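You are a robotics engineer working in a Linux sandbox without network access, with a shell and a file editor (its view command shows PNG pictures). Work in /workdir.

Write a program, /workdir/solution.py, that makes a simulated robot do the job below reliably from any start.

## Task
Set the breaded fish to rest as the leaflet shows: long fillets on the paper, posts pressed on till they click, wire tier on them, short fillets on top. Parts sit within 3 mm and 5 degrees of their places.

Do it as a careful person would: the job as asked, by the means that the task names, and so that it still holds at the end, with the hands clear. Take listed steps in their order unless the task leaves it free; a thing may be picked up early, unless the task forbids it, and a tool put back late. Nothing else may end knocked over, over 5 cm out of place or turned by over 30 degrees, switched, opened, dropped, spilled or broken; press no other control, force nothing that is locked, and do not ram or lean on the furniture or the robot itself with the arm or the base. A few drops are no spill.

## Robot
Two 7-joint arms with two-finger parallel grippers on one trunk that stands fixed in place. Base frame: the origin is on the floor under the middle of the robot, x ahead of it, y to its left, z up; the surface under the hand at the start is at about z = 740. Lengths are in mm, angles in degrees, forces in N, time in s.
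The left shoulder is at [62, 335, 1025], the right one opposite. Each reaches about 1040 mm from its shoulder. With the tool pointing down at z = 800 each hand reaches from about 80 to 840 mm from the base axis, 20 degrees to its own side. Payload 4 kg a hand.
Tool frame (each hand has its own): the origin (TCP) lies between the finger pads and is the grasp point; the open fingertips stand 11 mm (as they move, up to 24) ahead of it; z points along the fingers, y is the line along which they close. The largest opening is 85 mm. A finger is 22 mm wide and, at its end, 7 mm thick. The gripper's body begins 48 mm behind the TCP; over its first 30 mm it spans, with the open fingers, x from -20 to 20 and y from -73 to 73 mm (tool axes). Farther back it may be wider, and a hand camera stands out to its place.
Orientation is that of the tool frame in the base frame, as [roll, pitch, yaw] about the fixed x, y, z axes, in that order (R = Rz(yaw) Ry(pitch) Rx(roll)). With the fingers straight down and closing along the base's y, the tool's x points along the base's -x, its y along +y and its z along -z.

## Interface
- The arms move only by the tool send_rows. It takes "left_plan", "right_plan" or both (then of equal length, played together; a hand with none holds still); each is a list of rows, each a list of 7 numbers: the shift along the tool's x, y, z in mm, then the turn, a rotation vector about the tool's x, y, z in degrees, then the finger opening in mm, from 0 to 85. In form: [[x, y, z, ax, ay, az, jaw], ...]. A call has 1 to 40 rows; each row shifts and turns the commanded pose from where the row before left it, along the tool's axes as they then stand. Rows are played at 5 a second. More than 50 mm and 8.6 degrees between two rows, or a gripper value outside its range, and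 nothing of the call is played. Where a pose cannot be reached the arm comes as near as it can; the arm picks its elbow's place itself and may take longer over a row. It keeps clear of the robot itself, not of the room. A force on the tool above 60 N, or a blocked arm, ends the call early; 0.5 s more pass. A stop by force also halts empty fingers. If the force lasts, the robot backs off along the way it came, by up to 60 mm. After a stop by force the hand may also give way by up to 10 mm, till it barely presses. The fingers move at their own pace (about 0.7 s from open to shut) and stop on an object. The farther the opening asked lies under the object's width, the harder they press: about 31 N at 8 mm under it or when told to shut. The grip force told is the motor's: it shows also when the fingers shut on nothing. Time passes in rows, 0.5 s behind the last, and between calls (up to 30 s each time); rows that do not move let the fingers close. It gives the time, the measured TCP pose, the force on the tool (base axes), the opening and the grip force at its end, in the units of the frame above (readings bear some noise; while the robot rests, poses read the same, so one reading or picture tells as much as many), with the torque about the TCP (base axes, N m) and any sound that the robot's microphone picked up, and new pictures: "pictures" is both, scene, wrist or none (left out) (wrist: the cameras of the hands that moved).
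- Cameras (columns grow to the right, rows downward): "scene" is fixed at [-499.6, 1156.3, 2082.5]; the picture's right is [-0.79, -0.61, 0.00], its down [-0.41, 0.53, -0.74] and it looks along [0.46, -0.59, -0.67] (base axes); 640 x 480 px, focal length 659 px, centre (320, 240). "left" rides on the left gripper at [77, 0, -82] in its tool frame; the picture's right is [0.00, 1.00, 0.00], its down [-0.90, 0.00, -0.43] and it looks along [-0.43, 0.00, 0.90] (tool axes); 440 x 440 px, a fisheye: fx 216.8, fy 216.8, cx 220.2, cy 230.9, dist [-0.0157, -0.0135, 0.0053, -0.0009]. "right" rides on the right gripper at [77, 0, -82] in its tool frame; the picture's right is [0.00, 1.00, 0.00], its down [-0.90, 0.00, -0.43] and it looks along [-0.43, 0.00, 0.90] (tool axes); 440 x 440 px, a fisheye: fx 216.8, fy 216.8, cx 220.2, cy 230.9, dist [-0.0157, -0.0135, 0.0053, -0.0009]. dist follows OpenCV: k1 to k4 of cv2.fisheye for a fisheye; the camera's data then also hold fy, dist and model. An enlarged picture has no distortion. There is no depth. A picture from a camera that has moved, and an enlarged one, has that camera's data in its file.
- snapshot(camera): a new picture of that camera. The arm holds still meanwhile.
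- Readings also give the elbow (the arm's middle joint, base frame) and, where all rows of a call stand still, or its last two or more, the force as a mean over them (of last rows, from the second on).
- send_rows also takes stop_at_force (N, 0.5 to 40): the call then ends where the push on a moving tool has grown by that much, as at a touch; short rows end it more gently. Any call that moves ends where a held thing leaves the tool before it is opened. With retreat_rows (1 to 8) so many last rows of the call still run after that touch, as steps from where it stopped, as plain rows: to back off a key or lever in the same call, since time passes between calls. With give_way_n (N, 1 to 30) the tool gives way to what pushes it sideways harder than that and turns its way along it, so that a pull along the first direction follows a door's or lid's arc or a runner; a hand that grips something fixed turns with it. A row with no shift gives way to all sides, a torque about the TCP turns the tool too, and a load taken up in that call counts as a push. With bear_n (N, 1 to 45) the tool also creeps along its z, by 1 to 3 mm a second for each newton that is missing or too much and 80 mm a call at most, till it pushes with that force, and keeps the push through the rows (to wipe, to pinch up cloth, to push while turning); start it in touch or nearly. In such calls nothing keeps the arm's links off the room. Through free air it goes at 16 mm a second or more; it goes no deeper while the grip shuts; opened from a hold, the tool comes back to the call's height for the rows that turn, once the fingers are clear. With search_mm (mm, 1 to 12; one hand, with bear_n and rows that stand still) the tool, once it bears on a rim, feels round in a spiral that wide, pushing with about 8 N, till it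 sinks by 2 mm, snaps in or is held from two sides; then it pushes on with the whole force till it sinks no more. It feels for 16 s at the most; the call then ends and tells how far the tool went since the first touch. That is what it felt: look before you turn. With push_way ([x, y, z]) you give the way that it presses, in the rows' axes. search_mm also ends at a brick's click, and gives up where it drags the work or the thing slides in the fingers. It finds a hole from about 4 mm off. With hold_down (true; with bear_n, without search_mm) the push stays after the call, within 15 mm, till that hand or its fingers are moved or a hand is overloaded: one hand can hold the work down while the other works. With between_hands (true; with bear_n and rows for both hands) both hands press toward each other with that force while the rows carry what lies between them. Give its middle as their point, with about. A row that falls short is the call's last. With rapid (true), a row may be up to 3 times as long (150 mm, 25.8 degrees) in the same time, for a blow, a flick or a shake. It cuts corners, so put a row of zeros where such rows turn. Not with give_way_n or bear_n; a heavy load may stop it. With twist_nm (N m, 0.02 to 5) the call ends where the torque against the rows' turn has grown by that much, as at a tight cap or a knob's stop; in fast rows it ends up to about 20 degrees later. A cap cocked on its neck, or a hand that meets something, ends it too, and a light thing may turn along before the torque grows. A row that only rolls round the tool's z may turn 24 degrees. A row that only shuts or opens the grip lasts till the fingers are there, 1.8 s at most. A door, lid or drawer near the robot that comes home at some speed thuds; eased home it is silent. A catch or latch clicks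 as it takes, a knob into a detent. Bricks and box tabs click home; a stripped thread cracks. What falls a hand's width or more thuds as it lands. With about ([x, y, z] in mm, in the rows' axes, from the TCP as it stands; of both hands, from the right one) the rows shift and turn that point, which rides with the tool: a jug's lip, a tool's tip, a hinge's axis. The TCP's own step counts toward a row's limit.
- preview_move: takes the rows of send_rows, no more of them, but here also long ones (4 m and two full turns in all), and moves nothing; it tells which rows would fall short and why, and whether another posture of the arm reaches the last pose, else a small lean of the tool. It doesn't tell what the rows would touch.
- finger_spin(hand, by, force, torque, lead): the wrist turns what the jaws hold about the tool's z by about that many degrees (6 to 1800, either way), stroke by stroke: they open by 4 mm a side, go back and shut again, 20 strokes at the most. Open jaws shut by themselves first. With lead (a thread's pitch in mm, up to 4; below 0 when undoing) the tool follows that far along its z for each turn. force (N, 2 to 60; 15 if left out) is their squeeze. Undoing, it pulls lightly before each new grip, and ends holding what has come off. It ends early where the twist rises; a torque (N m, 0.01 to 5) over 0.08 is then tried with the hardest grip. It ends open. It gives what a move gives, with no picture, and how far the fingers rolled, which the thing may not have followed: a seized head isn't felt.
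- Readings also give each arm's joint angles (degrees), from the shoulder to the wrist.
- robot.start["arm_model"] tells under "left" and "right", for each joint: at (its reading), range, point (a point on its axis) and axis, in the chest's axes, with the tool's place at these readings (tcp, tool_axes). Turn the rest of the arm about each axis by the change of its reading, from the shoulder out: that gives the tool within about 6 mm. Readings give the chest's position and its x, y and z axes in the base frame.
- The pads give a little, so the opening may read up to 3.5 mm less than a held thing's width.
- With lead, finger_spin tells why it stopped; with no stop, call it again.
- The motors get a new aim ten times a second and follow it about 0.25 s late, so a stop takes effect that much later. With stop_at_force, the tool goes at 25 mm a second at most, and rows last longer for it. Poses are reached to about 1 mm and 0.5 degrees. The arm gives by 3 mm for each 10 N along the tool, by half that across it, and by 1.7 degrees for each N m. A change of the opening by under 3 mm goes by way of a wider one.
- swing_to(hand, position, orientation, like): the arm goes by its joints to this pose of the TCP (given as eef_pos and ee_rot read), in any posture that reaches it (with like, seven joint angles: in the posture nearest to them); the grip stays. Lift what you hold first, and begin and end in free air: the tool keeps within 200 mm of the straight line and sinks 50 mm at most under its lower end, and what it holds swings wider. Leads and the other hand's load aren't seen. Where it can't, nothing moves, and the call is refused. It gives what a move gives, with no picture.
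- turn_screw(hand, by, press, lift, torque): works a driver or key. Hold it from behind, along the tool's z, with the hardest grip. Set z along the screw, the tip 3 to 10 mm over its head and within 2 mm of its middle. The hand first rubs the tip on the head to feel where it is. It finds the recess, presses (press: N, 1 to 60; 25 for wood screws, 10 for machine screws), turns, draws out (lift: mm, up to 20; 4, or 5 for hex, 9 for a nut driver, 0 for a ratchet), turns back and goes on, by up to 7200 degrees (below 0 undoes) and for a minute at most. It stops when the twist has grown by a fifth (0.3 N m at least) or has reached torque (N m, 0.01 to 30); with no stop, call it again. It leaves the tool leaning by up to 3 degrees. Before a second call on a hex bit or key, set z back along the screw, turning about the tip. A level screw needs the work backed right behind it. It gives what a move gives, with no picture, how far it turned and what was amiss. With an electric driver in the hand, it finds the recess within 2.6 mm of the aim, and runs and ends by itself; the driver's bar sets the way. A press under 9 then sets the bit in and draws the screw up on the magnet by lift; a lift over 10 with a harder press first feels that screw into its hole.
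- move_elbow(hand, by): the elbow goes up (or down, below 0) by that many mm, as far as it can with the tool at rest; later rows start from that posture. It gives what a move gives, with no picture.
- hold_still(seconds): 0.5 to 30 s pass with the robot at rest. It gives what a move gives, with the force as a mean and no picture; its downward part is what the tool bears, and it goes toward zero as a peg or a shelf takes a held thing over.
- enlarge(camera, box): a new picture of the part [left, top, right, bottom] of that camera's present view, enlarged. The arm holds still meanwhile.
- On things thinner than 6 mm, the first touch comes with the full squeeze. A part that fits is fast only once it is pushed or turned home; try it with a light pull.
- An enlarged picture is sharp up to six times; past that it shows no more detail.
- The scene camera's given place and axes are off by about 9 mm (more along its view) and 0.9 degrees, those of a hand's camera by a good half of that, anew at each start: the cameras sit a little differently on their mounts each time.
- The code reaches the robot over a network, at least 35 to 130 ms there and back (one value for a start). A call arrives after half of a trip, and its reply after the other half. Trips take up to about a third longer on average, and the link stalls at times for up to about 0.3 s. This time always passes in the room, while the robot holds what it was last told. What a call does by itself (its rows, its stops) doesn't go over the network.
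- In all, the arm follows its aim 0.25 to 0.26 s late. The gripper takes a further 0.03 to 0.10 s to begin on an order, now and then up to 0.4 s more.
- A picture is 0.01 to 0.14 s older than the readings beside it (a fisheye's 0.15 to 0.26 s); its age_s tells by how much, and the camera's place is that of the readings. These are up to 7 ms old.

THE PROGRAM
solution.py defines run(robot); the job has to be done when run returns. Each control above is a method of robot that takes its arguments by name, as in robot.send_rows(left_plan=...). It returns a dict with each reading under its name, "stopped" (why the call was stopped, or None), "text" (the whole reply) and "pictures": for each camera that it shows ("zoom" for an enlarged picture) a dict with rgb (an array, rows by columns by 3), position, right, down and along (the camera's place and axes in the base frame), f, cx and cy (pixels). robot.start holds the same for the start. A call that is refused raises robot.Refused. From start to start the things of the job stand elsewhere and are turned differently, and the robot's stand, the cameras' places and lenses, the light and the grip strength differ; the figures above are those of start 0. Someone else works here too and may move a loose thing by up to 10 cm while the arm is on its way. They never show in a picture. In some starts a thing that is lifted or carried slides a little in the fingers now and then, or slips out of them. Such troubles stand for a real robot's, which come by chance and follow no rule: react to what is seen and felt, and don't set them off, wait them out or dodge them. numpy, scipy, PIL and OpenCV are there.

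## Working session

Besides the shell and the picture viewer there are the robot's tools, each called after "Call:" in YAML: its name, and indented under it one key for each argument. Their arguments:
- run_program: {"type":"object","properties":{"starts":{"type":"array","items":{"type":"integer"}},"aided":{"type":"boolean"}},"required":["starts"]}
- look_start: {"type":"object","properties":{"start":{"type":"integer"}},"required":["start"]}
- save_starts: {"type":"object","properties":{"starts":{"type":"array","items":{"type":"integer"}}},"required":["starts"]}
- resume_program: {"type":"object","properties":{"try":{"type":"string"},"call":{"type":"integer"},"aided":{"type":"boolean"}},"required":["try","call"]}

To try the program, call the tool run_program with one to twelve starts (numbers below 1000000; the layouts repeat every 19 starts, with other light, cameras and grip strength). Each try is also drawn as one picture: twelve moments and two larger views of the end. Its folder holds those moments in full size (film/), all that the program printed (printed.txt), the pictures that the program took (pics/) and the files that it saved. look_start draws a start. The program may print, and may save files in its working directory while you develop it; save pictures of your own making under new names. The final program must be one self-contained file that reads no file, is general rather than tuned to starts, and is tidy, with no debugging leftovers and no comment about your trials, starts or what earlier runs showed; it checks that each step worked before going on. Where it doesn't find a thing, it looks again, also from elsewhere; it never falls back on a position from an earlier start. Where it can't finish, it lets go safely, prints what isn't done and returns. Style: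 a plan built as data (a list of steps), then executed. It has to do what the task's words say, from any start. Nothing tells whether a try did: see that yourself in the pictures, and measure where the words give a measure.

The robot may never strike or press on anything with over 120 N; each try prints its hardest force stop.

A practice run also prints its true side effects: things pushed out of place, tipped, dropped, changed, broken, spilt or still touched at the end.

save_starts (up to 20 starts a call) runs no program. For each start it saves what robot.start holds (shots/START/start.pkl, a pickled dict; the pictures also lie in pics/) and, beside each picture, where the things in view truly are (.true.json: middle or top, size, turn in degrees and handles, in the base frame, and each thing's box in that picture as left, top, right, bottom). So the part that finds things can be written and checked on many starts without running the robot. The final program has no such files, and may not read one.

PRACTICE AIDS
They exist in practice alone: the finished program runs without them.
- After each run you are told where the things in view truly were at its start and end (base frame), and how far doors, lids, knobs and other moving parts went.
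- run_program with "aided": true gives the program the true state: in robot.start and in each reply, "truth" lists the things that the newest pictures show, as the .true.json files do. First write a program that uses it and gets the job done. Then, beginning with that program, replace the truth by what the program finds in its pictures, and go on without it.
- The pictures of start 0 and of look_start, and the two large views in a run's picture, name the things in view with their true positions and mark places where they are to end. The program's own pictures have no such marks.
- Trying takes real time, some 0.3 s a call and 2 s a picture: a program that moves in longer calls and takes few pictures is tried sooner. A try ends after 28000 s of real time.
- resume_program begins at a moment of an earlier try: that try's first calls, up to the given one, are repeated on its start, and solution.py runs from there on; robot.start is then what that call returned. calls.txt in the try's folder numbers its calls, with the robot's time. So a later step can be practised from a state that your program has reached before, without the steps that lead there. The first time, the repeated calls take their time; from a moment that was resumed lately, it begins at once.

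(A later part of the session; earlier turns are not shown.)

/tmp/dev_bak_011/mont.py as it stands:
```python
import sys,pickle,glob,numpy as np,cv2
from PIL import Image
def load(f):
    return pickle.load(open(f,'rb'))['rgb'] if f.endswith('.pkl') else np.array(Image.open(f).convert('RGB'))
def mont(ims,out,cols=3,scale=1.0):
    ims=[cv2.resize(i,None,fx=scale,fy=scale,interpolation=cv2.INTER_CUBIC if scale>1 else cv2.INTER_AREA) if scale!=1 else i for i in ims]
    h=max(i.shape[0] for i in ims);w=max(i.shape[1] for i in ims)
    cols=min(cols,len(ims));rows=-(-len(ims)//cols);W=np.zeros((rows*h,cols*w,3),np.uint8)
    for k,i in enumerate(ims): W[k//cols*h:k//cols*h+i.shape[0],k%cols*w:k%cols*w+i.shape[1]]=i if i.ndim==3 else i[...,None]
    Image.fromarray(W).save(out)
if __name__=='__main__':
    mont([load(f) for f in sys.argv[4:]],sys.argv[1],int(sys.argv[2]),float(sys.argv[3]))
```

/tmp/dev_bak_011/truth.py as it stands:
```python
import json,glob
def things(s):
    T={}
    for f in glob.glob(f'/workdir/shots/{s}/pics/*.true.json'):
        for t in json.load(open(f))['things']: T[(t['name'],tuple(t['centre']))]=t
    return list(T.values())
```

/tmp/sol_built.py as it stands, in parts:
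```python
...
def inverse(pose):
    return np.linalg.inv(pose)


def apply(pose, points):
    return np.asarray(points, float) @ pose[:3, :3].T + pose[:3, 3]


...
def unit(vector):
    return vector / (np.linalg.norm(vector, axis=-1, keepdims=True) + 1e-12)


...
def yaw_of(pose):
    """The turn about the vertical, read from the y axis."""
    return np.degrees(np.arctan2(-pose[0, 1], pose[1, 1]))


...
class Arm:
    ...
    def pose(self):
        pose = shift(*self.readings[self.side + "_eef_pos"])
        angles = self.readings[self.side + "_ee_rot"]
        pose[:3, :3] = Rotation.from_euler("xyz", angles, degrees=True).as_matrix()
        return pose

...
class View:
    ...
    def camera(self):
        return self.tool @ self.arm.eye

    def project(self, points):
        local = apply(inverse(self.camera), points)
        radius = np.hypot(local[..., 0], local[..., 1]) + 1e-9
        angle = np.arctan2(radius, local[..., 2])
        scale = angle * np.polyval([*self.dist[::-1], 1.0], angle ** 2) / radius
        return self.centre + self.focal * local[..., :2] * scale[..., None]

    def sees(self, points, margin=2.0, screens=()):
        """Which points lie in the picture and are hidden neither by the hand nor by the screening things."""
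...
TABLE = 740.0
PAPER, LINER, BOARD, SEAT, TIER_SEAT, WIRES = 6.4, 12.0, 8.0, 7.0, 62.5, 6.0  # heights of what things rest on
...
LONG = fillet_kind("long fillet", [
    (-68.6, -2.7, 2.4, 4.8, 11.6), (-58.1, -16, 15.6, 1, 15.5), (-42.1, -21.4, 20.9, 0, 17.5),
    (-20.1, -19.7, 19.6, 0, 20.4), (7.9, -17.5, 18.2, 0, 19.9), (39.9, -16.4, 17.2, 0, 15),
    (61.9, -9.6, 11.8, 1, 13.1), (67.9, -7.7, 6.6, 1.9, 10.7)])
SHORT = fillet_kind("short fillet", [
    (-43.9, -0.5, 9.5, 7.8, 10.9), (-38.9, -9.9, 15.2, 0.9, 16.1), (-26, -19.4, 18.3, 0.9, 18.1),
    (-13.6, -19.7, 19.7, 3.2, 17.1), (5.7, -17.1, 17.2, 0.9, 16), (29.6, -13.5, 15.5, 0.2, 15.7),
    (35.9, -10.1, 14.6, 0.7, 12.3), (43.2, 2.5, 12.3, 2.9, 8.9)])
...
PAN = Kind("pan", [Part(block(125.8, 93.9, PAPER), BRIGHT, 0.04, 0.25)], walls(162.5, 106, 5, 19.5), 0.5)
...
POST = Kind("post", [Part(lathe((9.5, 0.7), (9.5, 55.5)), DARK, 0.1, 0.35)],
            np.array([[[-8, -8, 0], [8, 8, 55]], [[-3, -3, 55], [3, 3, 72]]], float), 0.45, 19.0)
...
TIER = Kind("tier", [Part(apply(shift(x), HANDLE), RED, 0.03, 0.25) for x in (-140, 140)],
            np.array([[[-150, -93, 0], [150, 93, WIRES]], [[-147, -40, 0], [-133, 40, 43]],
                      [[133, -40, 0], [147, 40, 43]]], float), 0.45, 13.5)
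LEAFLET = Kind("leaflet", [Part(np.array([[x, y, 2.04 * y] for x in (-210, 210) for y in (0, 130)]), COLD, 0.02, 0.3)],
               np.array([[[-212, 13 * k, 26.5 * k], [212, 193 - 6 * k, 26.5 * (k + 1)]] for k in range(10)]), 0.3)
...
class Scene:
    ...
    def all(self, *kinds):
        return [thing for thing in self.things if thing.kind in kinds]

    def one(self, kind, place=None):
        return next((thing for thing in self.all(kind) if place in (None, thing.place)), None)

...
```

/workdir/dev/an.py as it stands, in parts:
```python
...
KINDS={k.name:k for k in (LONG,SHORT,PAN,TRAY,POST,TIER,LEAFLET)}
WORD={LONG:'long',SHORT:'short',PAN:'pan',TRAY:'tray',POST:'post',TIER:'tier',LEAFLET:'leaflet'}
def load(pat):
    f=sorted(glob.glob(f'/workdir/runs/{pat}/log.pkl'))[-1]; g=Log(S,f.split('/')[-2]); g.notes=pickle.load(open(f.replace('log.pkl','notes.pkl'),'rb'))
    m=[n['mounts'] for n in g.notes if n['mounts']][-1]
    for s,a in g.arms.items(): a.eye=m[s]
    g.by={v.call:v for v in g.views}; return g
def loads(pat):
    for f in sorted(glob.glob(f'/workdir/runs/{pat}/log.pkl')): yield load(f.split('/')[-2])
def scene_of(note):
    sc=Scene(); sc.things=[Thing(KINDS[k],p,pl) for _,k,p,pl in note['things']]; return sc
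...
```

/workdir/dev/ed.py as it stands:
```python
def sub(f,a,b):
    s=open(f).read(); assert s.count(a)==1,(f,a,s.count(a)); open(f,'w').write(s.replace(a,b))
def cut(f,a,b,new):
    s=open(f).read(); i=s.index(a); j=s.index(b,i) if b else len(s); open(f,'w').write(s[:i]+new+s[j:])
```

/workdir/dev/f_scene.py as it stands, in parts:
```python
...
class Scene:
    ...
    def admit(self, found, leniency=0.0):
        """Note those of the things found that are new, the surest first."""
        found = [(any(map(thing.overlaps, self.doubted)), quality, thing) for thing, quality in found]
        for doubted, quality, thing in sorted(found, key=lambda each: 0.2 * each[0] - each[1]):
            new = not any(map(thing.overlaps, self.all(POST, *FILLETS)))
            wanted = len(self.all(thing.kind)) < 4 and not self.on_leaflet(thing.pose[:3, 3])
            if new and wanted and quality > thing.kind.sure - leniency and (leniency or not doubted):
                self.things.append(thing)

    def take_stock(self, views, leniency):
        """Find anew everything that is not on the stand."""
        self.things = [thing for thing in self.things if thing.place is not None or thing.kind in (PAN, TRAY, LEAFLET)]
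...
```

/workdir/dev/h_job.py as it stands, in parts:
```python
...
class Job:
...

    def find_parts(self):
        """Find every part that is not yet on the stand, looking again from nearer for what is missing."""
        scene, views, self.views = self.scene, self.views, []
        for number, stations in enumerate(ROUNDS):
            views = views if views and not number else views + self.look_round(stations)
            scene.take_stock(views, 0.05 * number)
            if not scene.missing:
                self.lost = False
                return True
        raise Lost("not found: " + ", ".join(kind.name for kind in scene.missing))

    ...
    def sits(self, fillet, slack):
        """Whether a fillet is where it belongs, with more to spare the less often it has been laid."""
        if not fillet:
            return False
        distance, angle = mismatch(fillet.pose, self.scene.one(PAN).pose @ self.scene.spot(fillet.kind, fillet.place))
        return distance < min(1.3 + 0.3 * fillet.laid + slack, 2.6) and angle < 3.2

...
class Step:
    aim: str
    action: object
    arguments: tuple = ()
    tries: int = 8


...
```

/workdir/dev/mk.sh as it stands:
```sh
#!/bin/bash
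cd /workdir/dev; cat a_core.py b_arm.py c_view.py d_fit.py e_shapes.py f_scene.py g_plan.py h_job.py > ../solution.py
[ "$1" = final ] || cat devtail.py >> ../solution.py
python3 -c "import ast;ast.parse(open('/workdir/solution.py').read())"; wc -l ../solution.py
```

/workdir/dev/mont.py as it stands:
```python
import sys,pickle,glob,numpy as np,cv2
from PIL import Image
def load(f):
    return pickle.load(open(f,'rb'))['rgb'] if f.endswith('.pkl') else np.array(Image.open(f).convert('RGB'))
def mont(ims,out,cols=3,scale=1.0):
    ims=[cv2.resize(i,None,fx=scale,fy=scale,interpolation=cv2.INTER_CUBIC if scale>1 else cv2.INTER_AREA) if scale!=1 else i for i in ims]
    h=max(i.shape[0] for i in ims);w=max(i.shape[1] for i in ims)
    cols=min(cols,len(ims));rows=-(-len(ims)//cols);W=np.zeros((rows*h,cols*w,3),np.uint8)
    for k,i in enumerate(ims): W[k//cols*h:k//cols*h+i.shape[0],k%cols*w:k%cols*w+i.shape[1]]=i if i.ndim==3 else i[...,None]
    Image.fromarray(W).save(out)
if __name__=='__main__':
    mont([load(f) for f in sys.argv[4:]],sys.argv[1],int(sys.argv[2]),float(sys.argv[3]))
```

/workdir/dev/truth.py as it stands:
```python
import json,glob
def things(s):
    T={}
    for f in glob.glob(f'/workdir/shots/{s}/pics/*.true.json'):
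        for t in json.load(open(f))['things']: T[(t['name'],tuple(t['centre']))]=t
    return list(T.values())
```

```bash
cd /workdir/dev; export OMP_NUM_THREADS=1 OPENBLAS_NUM_THREADS=1; timeout 500 python3 show.py 015_start74 calls 396 402 | cut -c1-300;  timeout 500 python3 show.py 015_start80 notes 280 305 | cut -c1-200; timeout 500 python3 show.py 015_start80 calls 288 298 | cut -c1-300; python3 - <<'E'
from an import *
g=load('015_start74')
for c in (395,397,399,400,401,402,403,404,405,406,407,408):
    print(c,g.L[c][0],[(t['centre'],t['yaw'],t['tilt']) for t in g.L[c][2].get('truth') or [] if 'short' in t['name'] and t['centre'][1]<-340])
g=load('015_start79')
for c in range(470,485):
    print(c,g.L[c][0],[(t['centre'],t['yaw']) for t in g.L[c][2].get('truth') or [] if 'short' in t['name'] and t['centre'][1]<0])
n=[n for n in g.notes if n['name']=='hands_clear'][0]; sc=scene_of(n); P=sc.one(PAN).pose; print(P[:2,3],yaw_of(P))
for t in sc.all(SHORT,TIER,LONG): print(t.kind.name,(inverse(P)@t.pose)[:2,3])
E
```

```text
396 send r 6 {} [492.6, -417.1, 844.5] [-179.9, -0.3, 19.5] F [1.1, -0.6, 0.1] w 0.1
397 snapshot right
398 send r 4 {} [493.4, -417.3, 836.3] [-179.9, -0.3, 20.0] F [0.5, 1.0, -0.4] w 0.1
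399 send r 4 {} [492.9, -416.9, 828.5] [179.8, 0.0, 20.8] F [-0.1, 0.0, -0.2] w 0.1
400 send r 11 {'stop_at_force': 3.0} [493.2, -416.8, 789.2] [179.8, 0.0, 20.8] F [-1.2, 0.3, 0.0] w 0.1
401 send r 1 {} [493.1, -416.7, 789.0] [179.8, 0.0, 20.8] F [-0.3, -0.1, 0.3] w 0.1
402 send r 10 {} [493.9, -416.9, 897.3] [179.8, 0.0, 20.8] F [0.6, 0.5, -0.3] w 0.1
283 t556 let_go [0] -> 
285  seat_tier [] -> True
285  choose short fillet at [423. -69. 740.] left jaw 58.0 lean 0 cost 0.0 
290  watch short fillet moved [-1.4 -1.7  0. ] 1.2 err [ 0.5 -0.5  0.5] 1.3 q 0.66 0.30
292  watch short fillet moved [0.1 0.2 0. ] -0.5 err [ 0.6 -0.4  0.5] 0.8 q 0.81 0.35
297 t582 take [] -> True
299  see_load short fillet load [ 3.   0.3 23.7] err [-0.   0.8  0.9] 0.4 q 0.86 0.82
299  check_stand err [-0.7 -0.5  0.5] 0.2 calls (299, 299) q 0.86 0.82
301  see_load short fillet load [ 3.   0.2 23.7] err [0.4 1.1 0.2] 0.2 q 0.73
288 move l 0 {'hand': 'left', 'by': 300.0} [470.5, 11.0, 908.4] [180.0, 0.0, 71.6] F [-1.8, 0.6, -0.3] w 58.5
289 send l 7 {} [424.8, -71.5, 912.1] [180.0, -0.2, 95.4] F [0.8, 0.2, -0.2] w 58.5
290 snapshot left
291 send l 7 {} [421.0, -74.4, 815.1] [-179.9, -0.1, 96.4] F [0.9, -0.2, -0.3] w 58.5
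292 snapshot left
293 send l 4 {} [421.5, -72.8, 804.3] [-179.9, -0.1, 95.9] F [0.9, 0.1, 0.1] w 58.5
294 send l 3 {} [422.0, -71.6, 796.9] [-179.8, -0.1, 95.9] F [0.7, -0.2, 0.3] w 58.5
295 send l 9 {'stop_at_force': 5.0} [422.4, -71.5, 763.2] [-179.8, -0.1, 95.9] F [0.2, -0.1, 0.3] w 58.5
296 send l 1 {} [422.4, -71.6, 763.7] [-179.9, -0.1, 95.9] F [-0.7, -0.3, 0.4] w 39.6
297 send l 7 {} [422.5, -71.6, 788.4] [-179.8, -0.1, 95.8] F [-2.3, -0.3, -0.8] w 39.6
298 send l 24 {} [606.8, 206.2, 892.1] [180.0, -0.2, 1.4] F [0.0, 0.3, -1.3] w 39.6
395 snapshot [([489.0, -419.0, 762.0], 109.0, 0)]
397 snapshot [([489.0, -419.0, 762.0], 109.0, 0)]
399 send_rows [([471.0, -357.0, 762.0], 88.0, 0)]
400 send_rows [([471.0, -357.0, 762.0], 88.0, 0)]
401 send_rows [([471.0, -357.0, 762.0], 88.0, 0)]
402 send_rows [([471.0, -357.0, 762.0], 88.0, 0)]
403 send_rows [([471.0, -357.0, 762.0], 88.0, 0)]
404 move_elbow [([471.0, -357.0, 762.0], 88.0, 0)]
405 send_rows [([471.0, -357.0, 762.0], 88.0, 0)]
406 snapshot [([471.0, -357.0, 762.0], 88.0, 0)]
407 send_rows [([471.0, -357.0, 762.0], 88.0, 0)]
408 snapshot [([471.0, -357.0, 762.0], 88.0, 0)]
470 send_rows [([557.0, -29.0, 819.0], -92.0)]
471 send_rows [([557.0, -29.0, 819.0], -91.0)]
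472 send_rows [([557.0, -29.0, 819.0], -91.0)]
473 send_rows [([557.0, -29.0, 819.0], -91.0)]
474 snapshot [([557.0, -29.0, 819.0], -91.0)]
475 send_rows [([557.0, -29.0, 819.0], -91.0)]
476 snapshot [([557.0, -29.0, 819.0], -91.0)]
477 send_rows [([557.0, -29.0, 819.0], -91.0)]
478 move_elbow [([557.0, -29.0, 819.0], -91.0)]
479 send_rows [([557.0, -29.0, 819.0], -91.0)]
480 move_elbow [([557.0, -29.0, 819.0], -91.0)]
481 send_rows [([557.0, -29.0, 819.0], -91.0)]
482 snapshot [([557.0, -29.0, 819.0], -91.0)]
483 send_rows [([557.0, -29.0, 819.0], -91.0)]
484 send_rows [([557.0, -29.0, 819.0], -91.0)]
[562.99  61.45] -92.195278774624
long fillet [-90.6    0.05]
long fillet [-30.6   -0.82]
long fillet [30.18  1.1 ]
long fillet [88.84  0.56]
tier [ 0.05 -0.87]
short fillet [-89.4   -1.32]
short fillet [-28.28  -0.01]
short fillet [30.72  1.28]
short fillet [90.58 -2.03]
```

View /workdir/runs/015_start74/film.png

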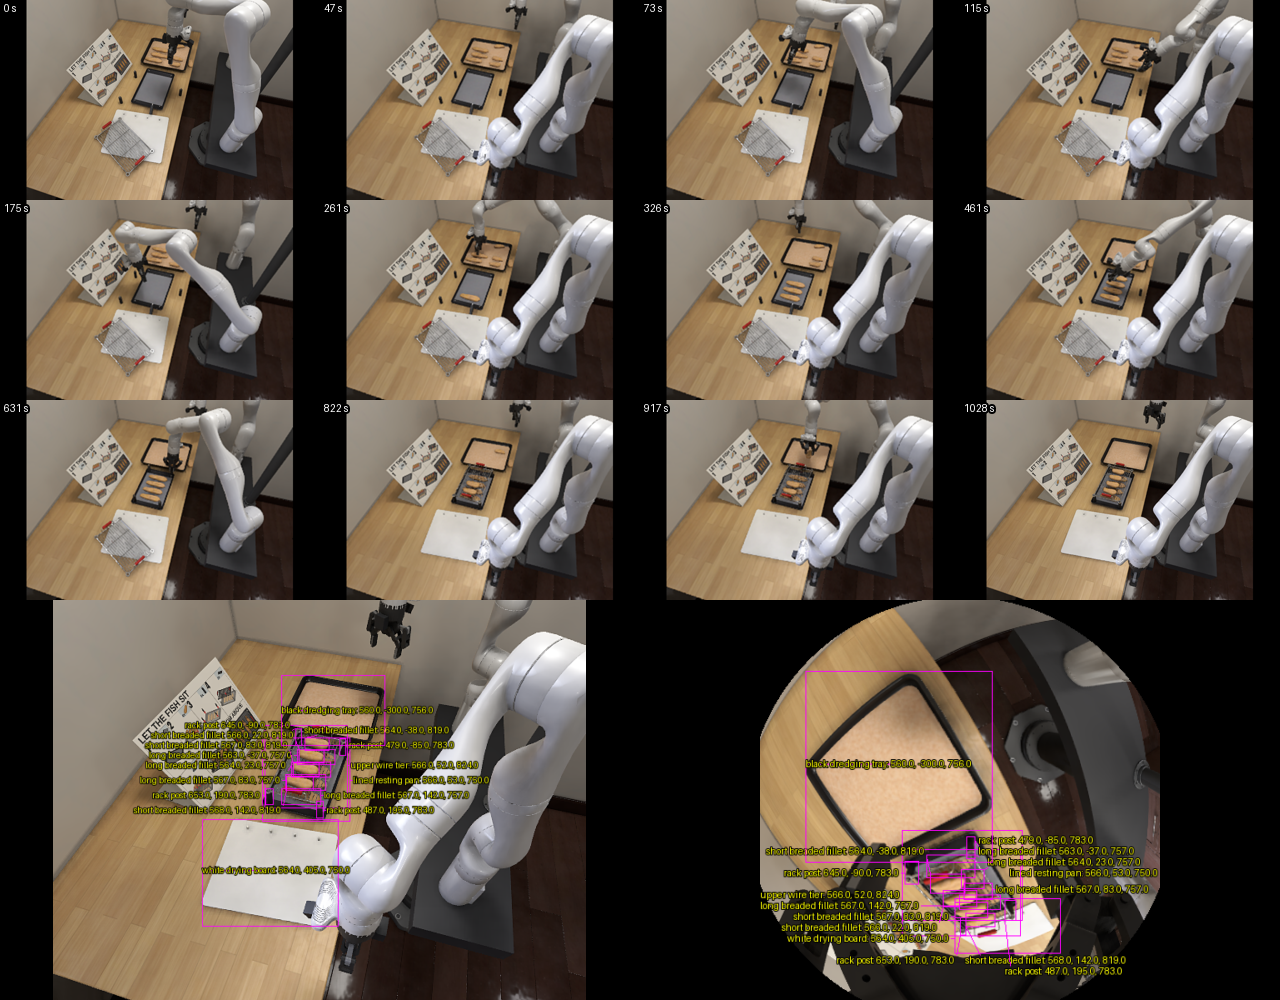

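```bash
ls -lt /workdir/my | head -80; ls /workdir/dev
```

```text
total 10712
-rw-r--r-- 1 agent agent   60736 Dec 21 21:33 b.png
-rw-r--r-- 1 agent agent 1183308 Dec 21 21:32 c.png
-rw-r--r-- 1 agent agent 2006311 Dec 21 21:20 a.png
-rw-r--r-- 1 agent agent 3934201 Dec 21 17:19 scenes1.png
-rw-r--r-- 1 agent agent 3777408 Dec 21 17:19 scenes0.png
a_core.py
an.py
b_arm.py
c_view.py
cam.py
d_fit.py
devtail.py
e_shapes.py
ed.py
f_scene.py
g_plan.py
h_job.py
leaf.py
mk.sh
mkcal.py
mont.py
mounts.pkl
off.py
p1.py
p2.py
p3.py
p4.py
p5.py
probe_base.py
rec.py
show.py
t_a.py
t_b.py
t_cal.py
t_cal2.py
t_cal3.py
t_det.py
t_det2.py
t_det3.py
t_det4.py
t_det5.py
t_det6.py
t_e.py
t_e2.py
t_e3.py
t_edge.py
t_end.py
t_h.py
t_ik.py
t_j.py
t_l2.py
t_l3.py
t_ly.py
t_m2.py
t_m3.py
t_m4.py
t_m5.py
t_m6.py
t_m7.py
t_model.py
t_mos.py
t_mv.py
t_n.py
t_p2.py
t_pic.py
t_plan.py
t_post.py
t_prof.py
t_rel.py
t_s1.py
t_s10.py
t_s2.py
t_s3.py
t_s4.py
t_s5.py
t_s6.py
t_s7.py
t_s8.py
t_s9.py
t_scan.py
t_sw.py
t_w.py
truth.py
```

```bash
cd /workdir/dev; export OMP_NUM_THREADS=1 OPENBLAS_NUM_THREADS=1; cat leaf.py; ls -S ../runs/00[1-6]*/pics/*zoom* 2>/dev/null | head -20; ls ../runs | head -30
```

```text
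from cam import *
from mont import mont
from scipy.optimize import minimize
from scipy.ndimage import map_coordinates as mc
p=loadp('004',3);g=p['rgb'].astype(float).mean(2)
pts=(A([[634,145],[1016,146],[1017,374],[627,373]])-[572,0])/1.3
def asym(c):
    a=np.linspace(0,np.pi,40);r=np.arange(1,10,.5)[:,None]
    d=mc(g,[c[1]+r*np.sin(a),c[0]+r*np.cos(a)],order=3)-mc(g,[c[1]-r*np.sin(a),c[0]-r*np.cos(a)],order=3)
    return (d**2).mean()
pts=A([minimize(asym,c,method='Nelder-Mead',options=dict(initial_simplex=c+A([[0,0],[.7,0],[0,.7]]))).x for c in pts]);print(pts)
W=A([[140,-83],[-140,-83],[-140,83],[140,83]])
res=.2;half=(170,110)
H=cv2.getPerspectiveTransform(pts.astype('f4'),np.c_[(W[:,0]+170)/res,(110-W[:,1])/res].astype('f4'))
im=cv2.warpPerspective(p['rgb'],H,(1701,1101),flags=cv2.INTER_CUBIC)
f=im.astype(float);m=((f[...,0]-f[...,2])>35)&(f[...,1]>f[...,2]+15)
m=cv2.morphologyEx(m.astype('u1'),cv2.MORPH_CLOSE,np.ones((31,1),'u1'))
n,l,st,ce=cv2.connectedComponentsWithStats(m)
for s,c in zip(st[1:],ce[1:]):
    if s[4]>5000: print('x',s[0]*res-170,(s[0]+s[2]-1)*res-170,'mid',(s[0]+s[2]/2-.5)*res-170,'cen',c[0]*res-170,'y',110-s[1]*res,110-(s[1]+s[3]-1)*res)
mont([grid(np.clip(f*1.6,0,255).astype('u1'),half,res)],'../my/a.png',1)
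../runs/003_start5/pics/001_zoom.png
../runs/003_start5/pics/005_zoom.png
../runs/003_start5/pics/004_zoom.png
../runs/003_start5/pics/006_zoom.png
../runs/003_start5/pics/003_zoom.png
../runs/003_start5/pics/008_zoom.png
../runs/003_start5/pics/002_zoom.png
../runs/003_start5/pics/007_zoom.png
../runs/003_start5/pics/009_zoom.png
../runs/006_start17/pics/098_zoom.png
../runs/004_start5/pics/003_zoom.png
../runs/006_start17/pics/103_zoom.png
../runs/006_start17/pics/094_zoom.png
../runs/004_start5/pics/019_zoom.png
../runs/006_start17/pics/091_zoom.png
../runs/004_start5/pics/026_zoom.png
../runs/004_start5/pics/030_zoom.png
../runs/006_start17/pics/099_zoom.png
../runs/004_start5/pics/022_zoom.png
../runs/004_start5/pics/004_zoom.png
002_start5
003_start5
004_start5
005_start5
006_start17
007_start4
007_start8
008_start19
008_start20
008_start21
008_start22
008_start25
008_start26
008_start29
008_start31
008_start32
008_start33
008_start35
008_start36
009_start19
010_start51
011_start51
012_start38
012_start51
013_start57
013_start58
013_start59
013_start65
013_start74
014_start51
```

```bash
cd /workdir/dev; python3 - <<'E'
import cv2,glob,numpy as np
fs=['../runs/004_start5/pics/003_zoom.png','../runs/004_start5/pics/002_zoom.png','../runs/004_start5/pics/004_zoom.png','../runs/003_start5/pics/001_zoom.png','../runs/003_start5/pics/005_zoom.png','../runs/003_start5/pics/004_zoom.png']
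ims=[cv2.resize(cv2.imread(f),(640,640)) for f in fs if cv2.imread(f) is not None]
print([cv2.imread(f).shape for f in fs if cv2.imread(f) is not None])
while len(ims)%3: ims.append(ims[0]*0)
cv2.imwrite('../my/a.png',np.vstack([np.hstack(ims[i:i+3]) for i in range(0,len(ims),3)]))
E
```

```text
[(440, 440, 3), (440, 440, 3), (480, 640, 3), (480, 640, 3), (480, 640, 3)][ WARN:0@0.038] global loadsave.cpp:275 findDecoder imread_('../runs/004_start5/pics/002_zoom.png'): can't open/read file: check file path/integrity
[ WARN:0@0.226] global loadsave.cpp:275 findDecoder imread_('../runs/004_start5/pics/002_zoom.png'): can't open/read file: check file path/integrity
```

View /workdir/my/a.png

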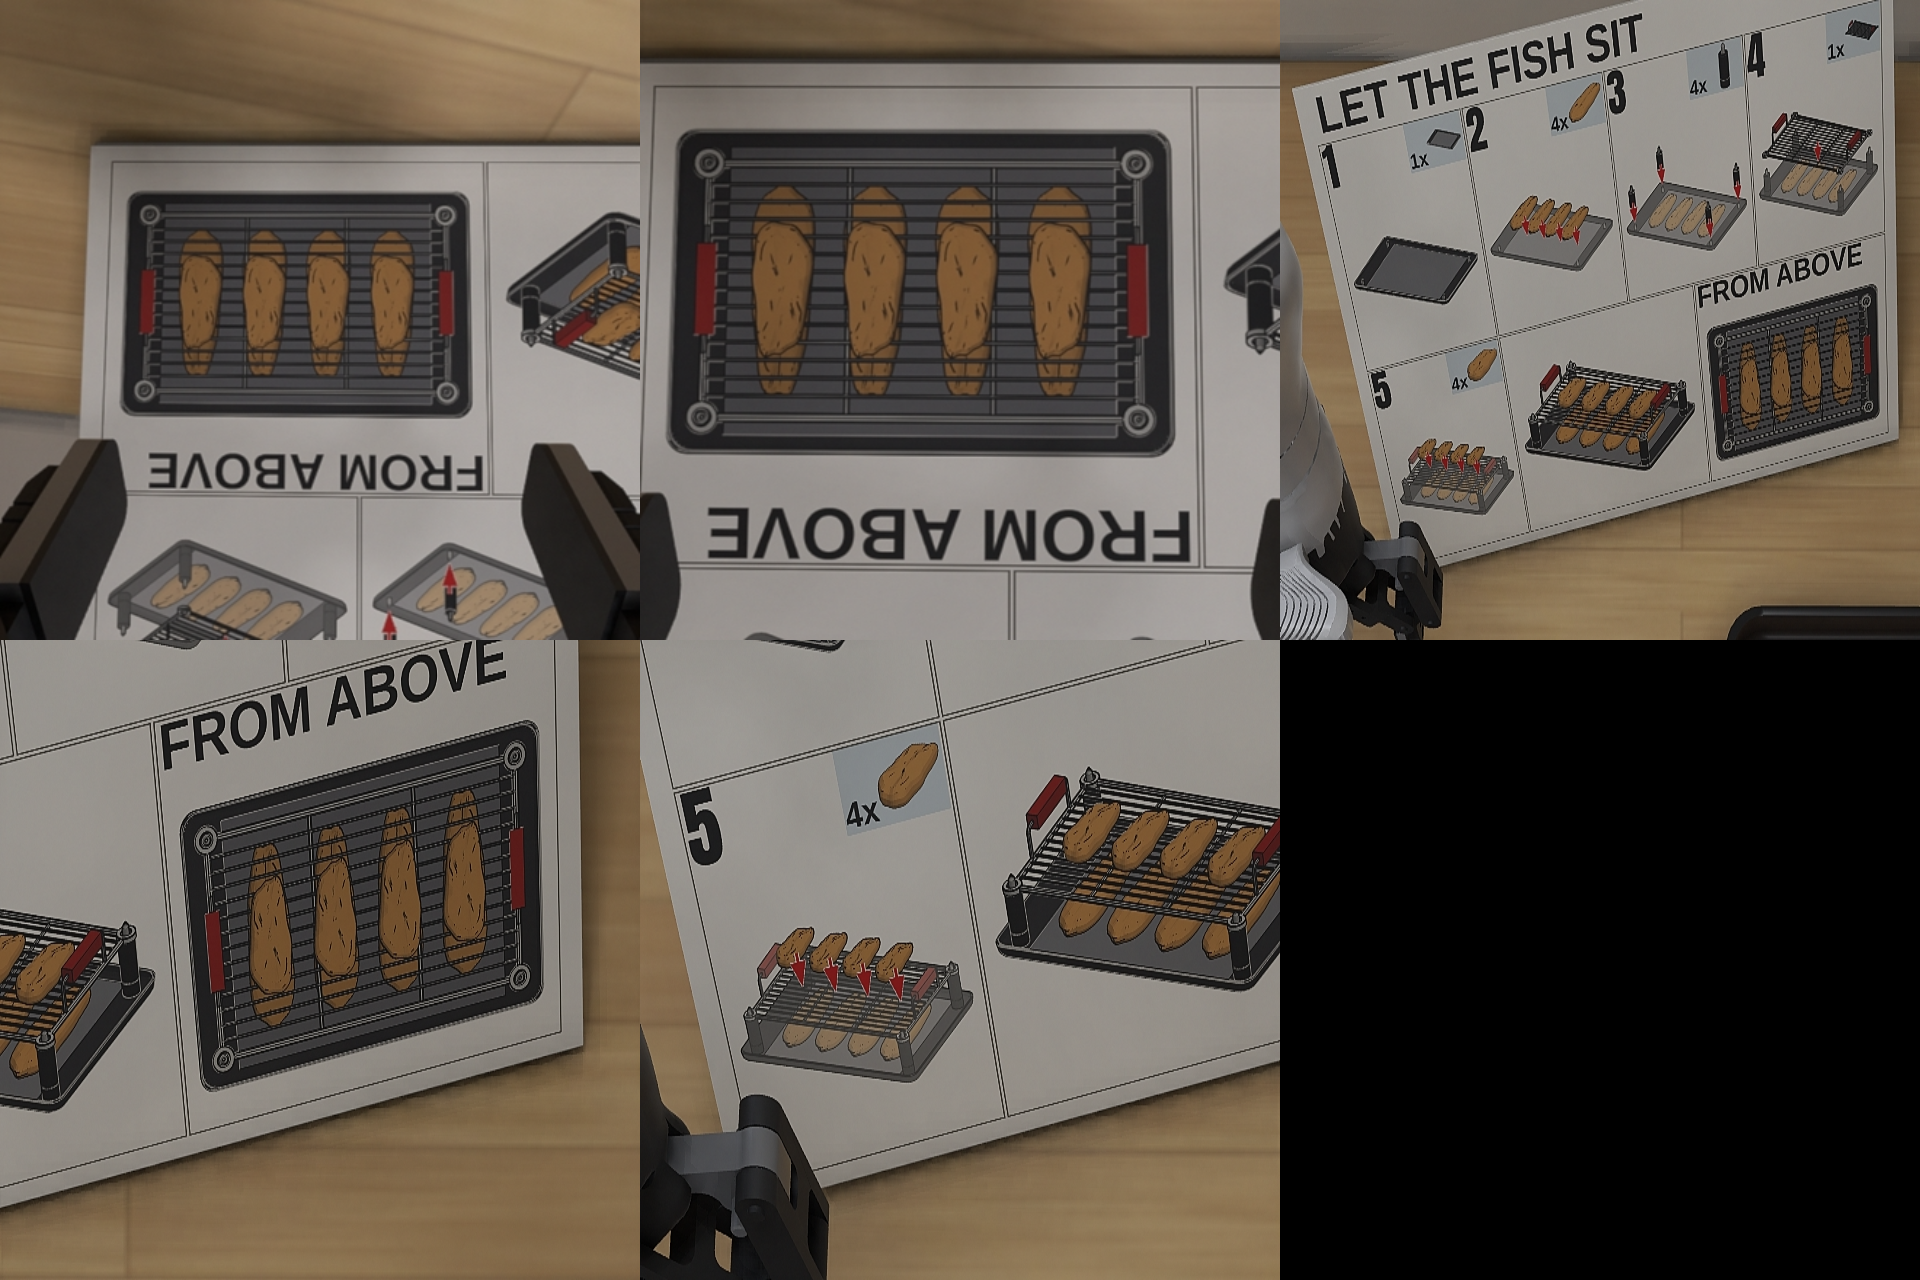

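```bash
cd /workdir/dev; export OMP_NUM_THREADS=1 OPENBLAS_NUM_THREADS=1; cat > t_lf.py <<'E'
from an import *
ims=[]
for g in loads(sys.argv[1]):
    n=[n for n in g.notes if n['name']=='find_parts'][-1]; P=scene_of(n).one(LEAFLET).pose
    u,w=np.meshgrid(np.arange(-230,230,1.0),np.arange(310,-10,-1.0)); pts=apply(P,np.stack([u,w*.44,w*.898],-1))
    best=max(g.views,key=lambda v:(v.sees(pts[150::10,250::10]).mean()**4)*np.ptp(v.project(pts[200:300:99,300:440:139]).reshape(-1,2),axis=0).prod()*abs(unit(v.camera[:3,3]-pts[250,380])@(P[:3,:3]@[0,-.898,.44])))
    px=best.project(pts).astype('f4'); im=cv2.remap(best.rgb,px[...,0],px[...,1],cv2.INTER_CUBIC); im=np.clip(im*(200/np.percentile(im,90)),0,255).astype('u1')
    cv2.putText(im,g.name[9:],(5,25),0,.8,(255,0,0),2); ims.append(im)
while len(ims)%4: ims.append(ims[0]*0)
cv2.imwrite('../my/a.png',np.vstack([np.hstack(ims[i:i+4]) for i in range(0,len(ims),4)])[...,::-1])
E
timeout 550 python3 t_lf.py '015*'
```

```text
(no output)
```

View /workdir/my/a.png

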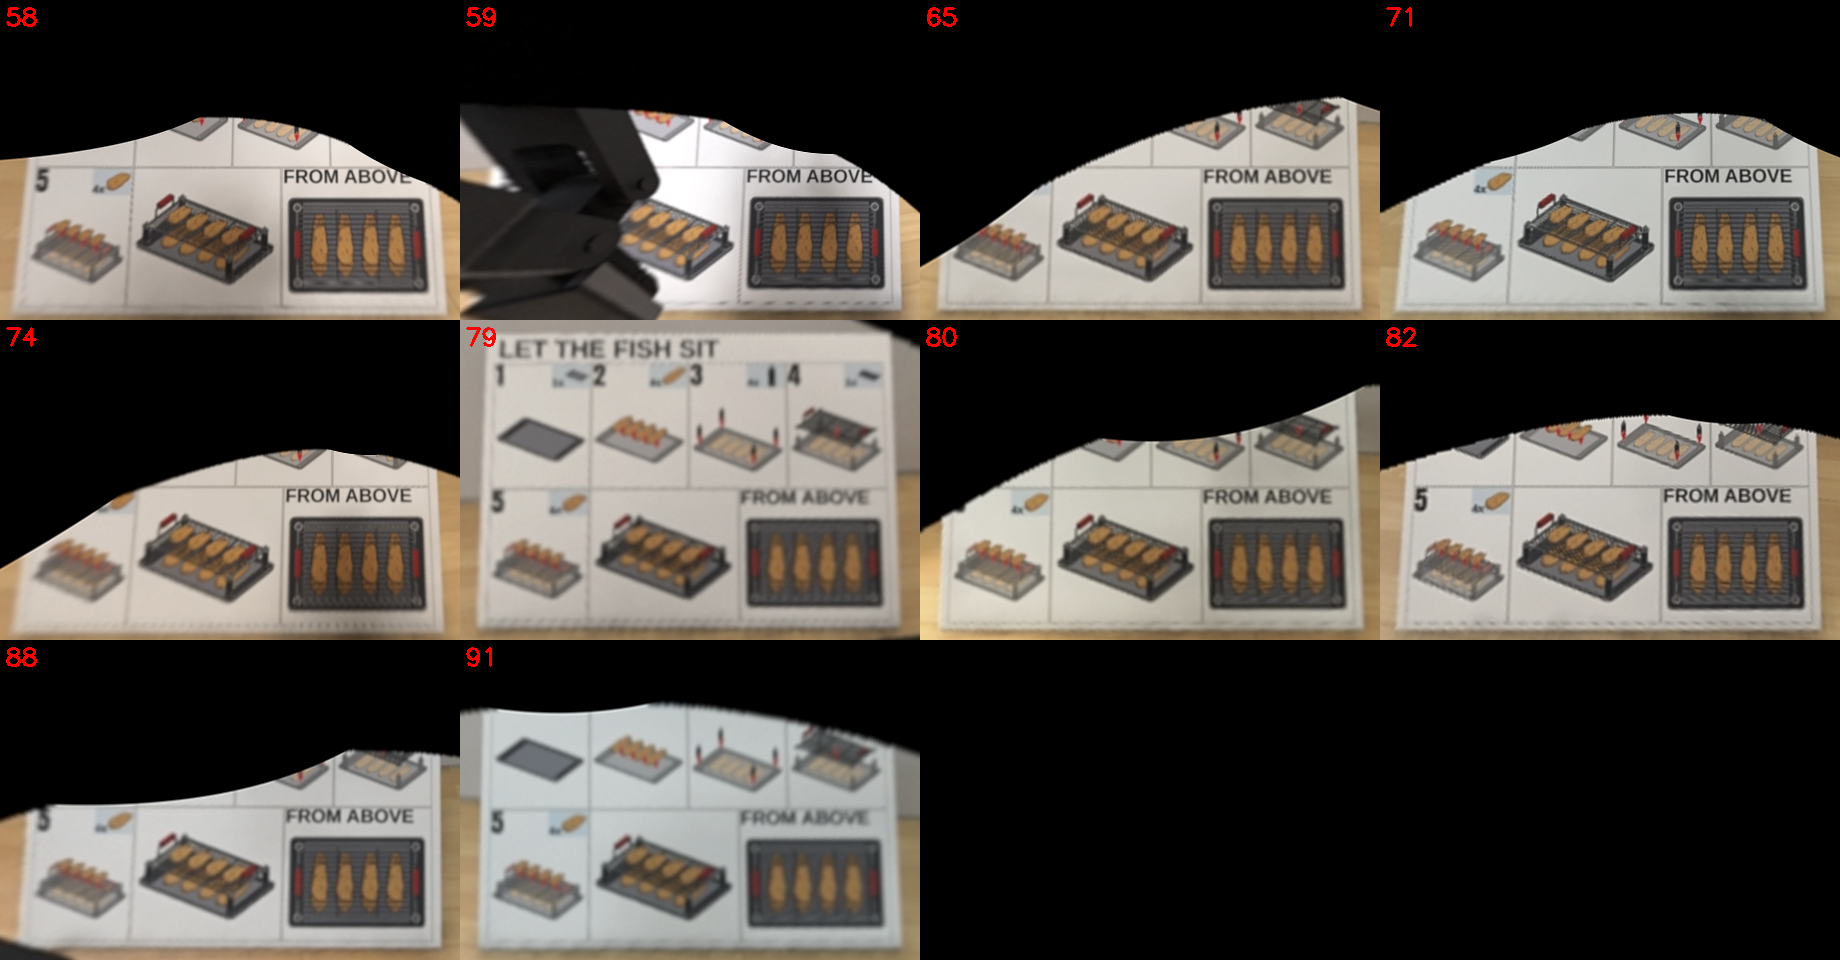

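```bash
cd /workdir/dev; export OMP_NUM_THREADS=1 OPENBLAS_NUM_THREADS=1; cat > t_ad.py <<'E'
from an import *
for g in loads(sys.argv[1]):
  for n in g.notes:
    if n['name']=='admit' and n['calls'][0]>int(sys.argv[2]):
        print(g.name,n['calls'])
        T=[t for L in g.L[max(n['calls'][0]-35,0):n['calls'][0]+1] for t in L[2].get('truth') or []]
        for t,q in sorted(n['args'][0],key=lambda x:-x[1]):
            if q<.36: break
            k=KINDS[t[1]]; mid=apply(t[2],[0,0,36 if k is POST else 10]); d=min([np.linalg.norm(mid-x['centre']) for x in T if WORD[k] in x['name']]+[999])
            print('    ',t[1],t[2][:3,3].round(),round(yaw_of(t[2])),f'q {q:.2f} d {d:.0f}','' if d<6 else 'FALSE')
E
timeout 550 python3 t_ad.py '015_start88' 300;  timeout 550 python3 t_ad.py '015_start58' 400
```

```text
015_start88 (393, 393)
     short fillet [ 348. -375.  752.] -112 q 0.69 d 1 
     short fillet [ 377. -214.  752.] 88 q 0.66 d 2 
     short fillet [411.  68. 808.] 17 q 0.63 d 199 FALSE
     short fillet [ 392. -120.  752.] 94 q 0.58 d 2 
     short fillet [369.  52. 808.] -164 q 0.57 d 185 FALSE
     short fillet [ 380. -283.  752.] -95 q 0.56 d 1 
     short fillet [372.  42. 808.] -162 q 0.50 d 174 FALSE
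015_start88 (439, 439)
     short fillet [ 348. -375.  752.] -112 q 0.68 d 1 
     short fillet [ 377. -213.  752.] 88 q 0.66 d 2 
     short fillet [ 392. -120.  752.] 94 q 0.61 d 2 
     short fillet [414.  66. 808.] -164 q 0.60 d 198 FALSE
     short fillet [ 380. -283.  752.] -95 q 0.55 d 1 
     short fillet [372.  42. 808.] -161 q 0.53 d 175 FALSE
     short fillet [365.  54. 808.] 15 q 0.47 d 186 FALSE
015_start88 (543, 543)
     short fillet [554.  96. 808.] -163 q 0.70 d 1 
     short fillet [ 349. -352.  752.] -112 q 0.63 d 1 
     short fillet [ 392. -120.  752.] 94 q 0.61 d 2 
     short fillet [498.  81. 808.] -163 q 0.59 d 1 
     short fillet [414.  66. 808.] -164 q 0.54 d 86 FALSE
     short fillet [369.  52. 808.] -164 q 0.53 d 132 FALSE
015_start58 (469, 469)
     short fillet [616. 126. 808.] -89 q 0.71 d 1 
     short fillet [614. 247. 808.] -91 q 0.70 d 1 
     short fillet [ 531. -233.  752.] -95 q 0.60 d 2 
     short fillet [ 322. -467.  740.] 2 q 0.37 d 312 FALSE
     long fillet [ 323. -199.  740.] -174 q 0.36 d 394 FALSE
     short fillet [323.  30. 740.] 4 q 0.36 d 316 FALSE
```

```bash
cd /workdir/dev; export OMP_NUM_THREADS=1 OPENBLAS_NUM_THREADS=1; cp -r /workdir/dev /tmp/dev_bak_015; python3 - <<'E'
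from ed import *
cut('f_scene.py','''        """Note those of the things found that are new''','''            new = not any(map(thing.overlaps, self.all(POST''','''        """Note those of the things found that are new, the surest first."""
        def doubted(thing):
            return any(map(thing.overlaps, self.doubted))

        def rank(thing, quality):
            on_wires = thing.pose[2, 3] > TABLE + TIER_SEAT  # it may be what shows through from below
            return 0.2 * doubted(thing) + 0.15 * on_wires - quality

        for thing, quality in sorted(found, key=lambda each: rank(*each)):
''')
sub('f_scene.py','(leniency or not doubted)','(leniency or not doubted(thing))')
sub('h_job.py','min(1.3 + 0.3 * fillet.laid + slack, 2.6)','min(1.1 + 0.3 * fillet.laid + slack, 2.5)')
sub('h_job.py','tries: int = 8','tries: int = 12')
E
./mk.sh
```

```text
1679 ../solution.py
```

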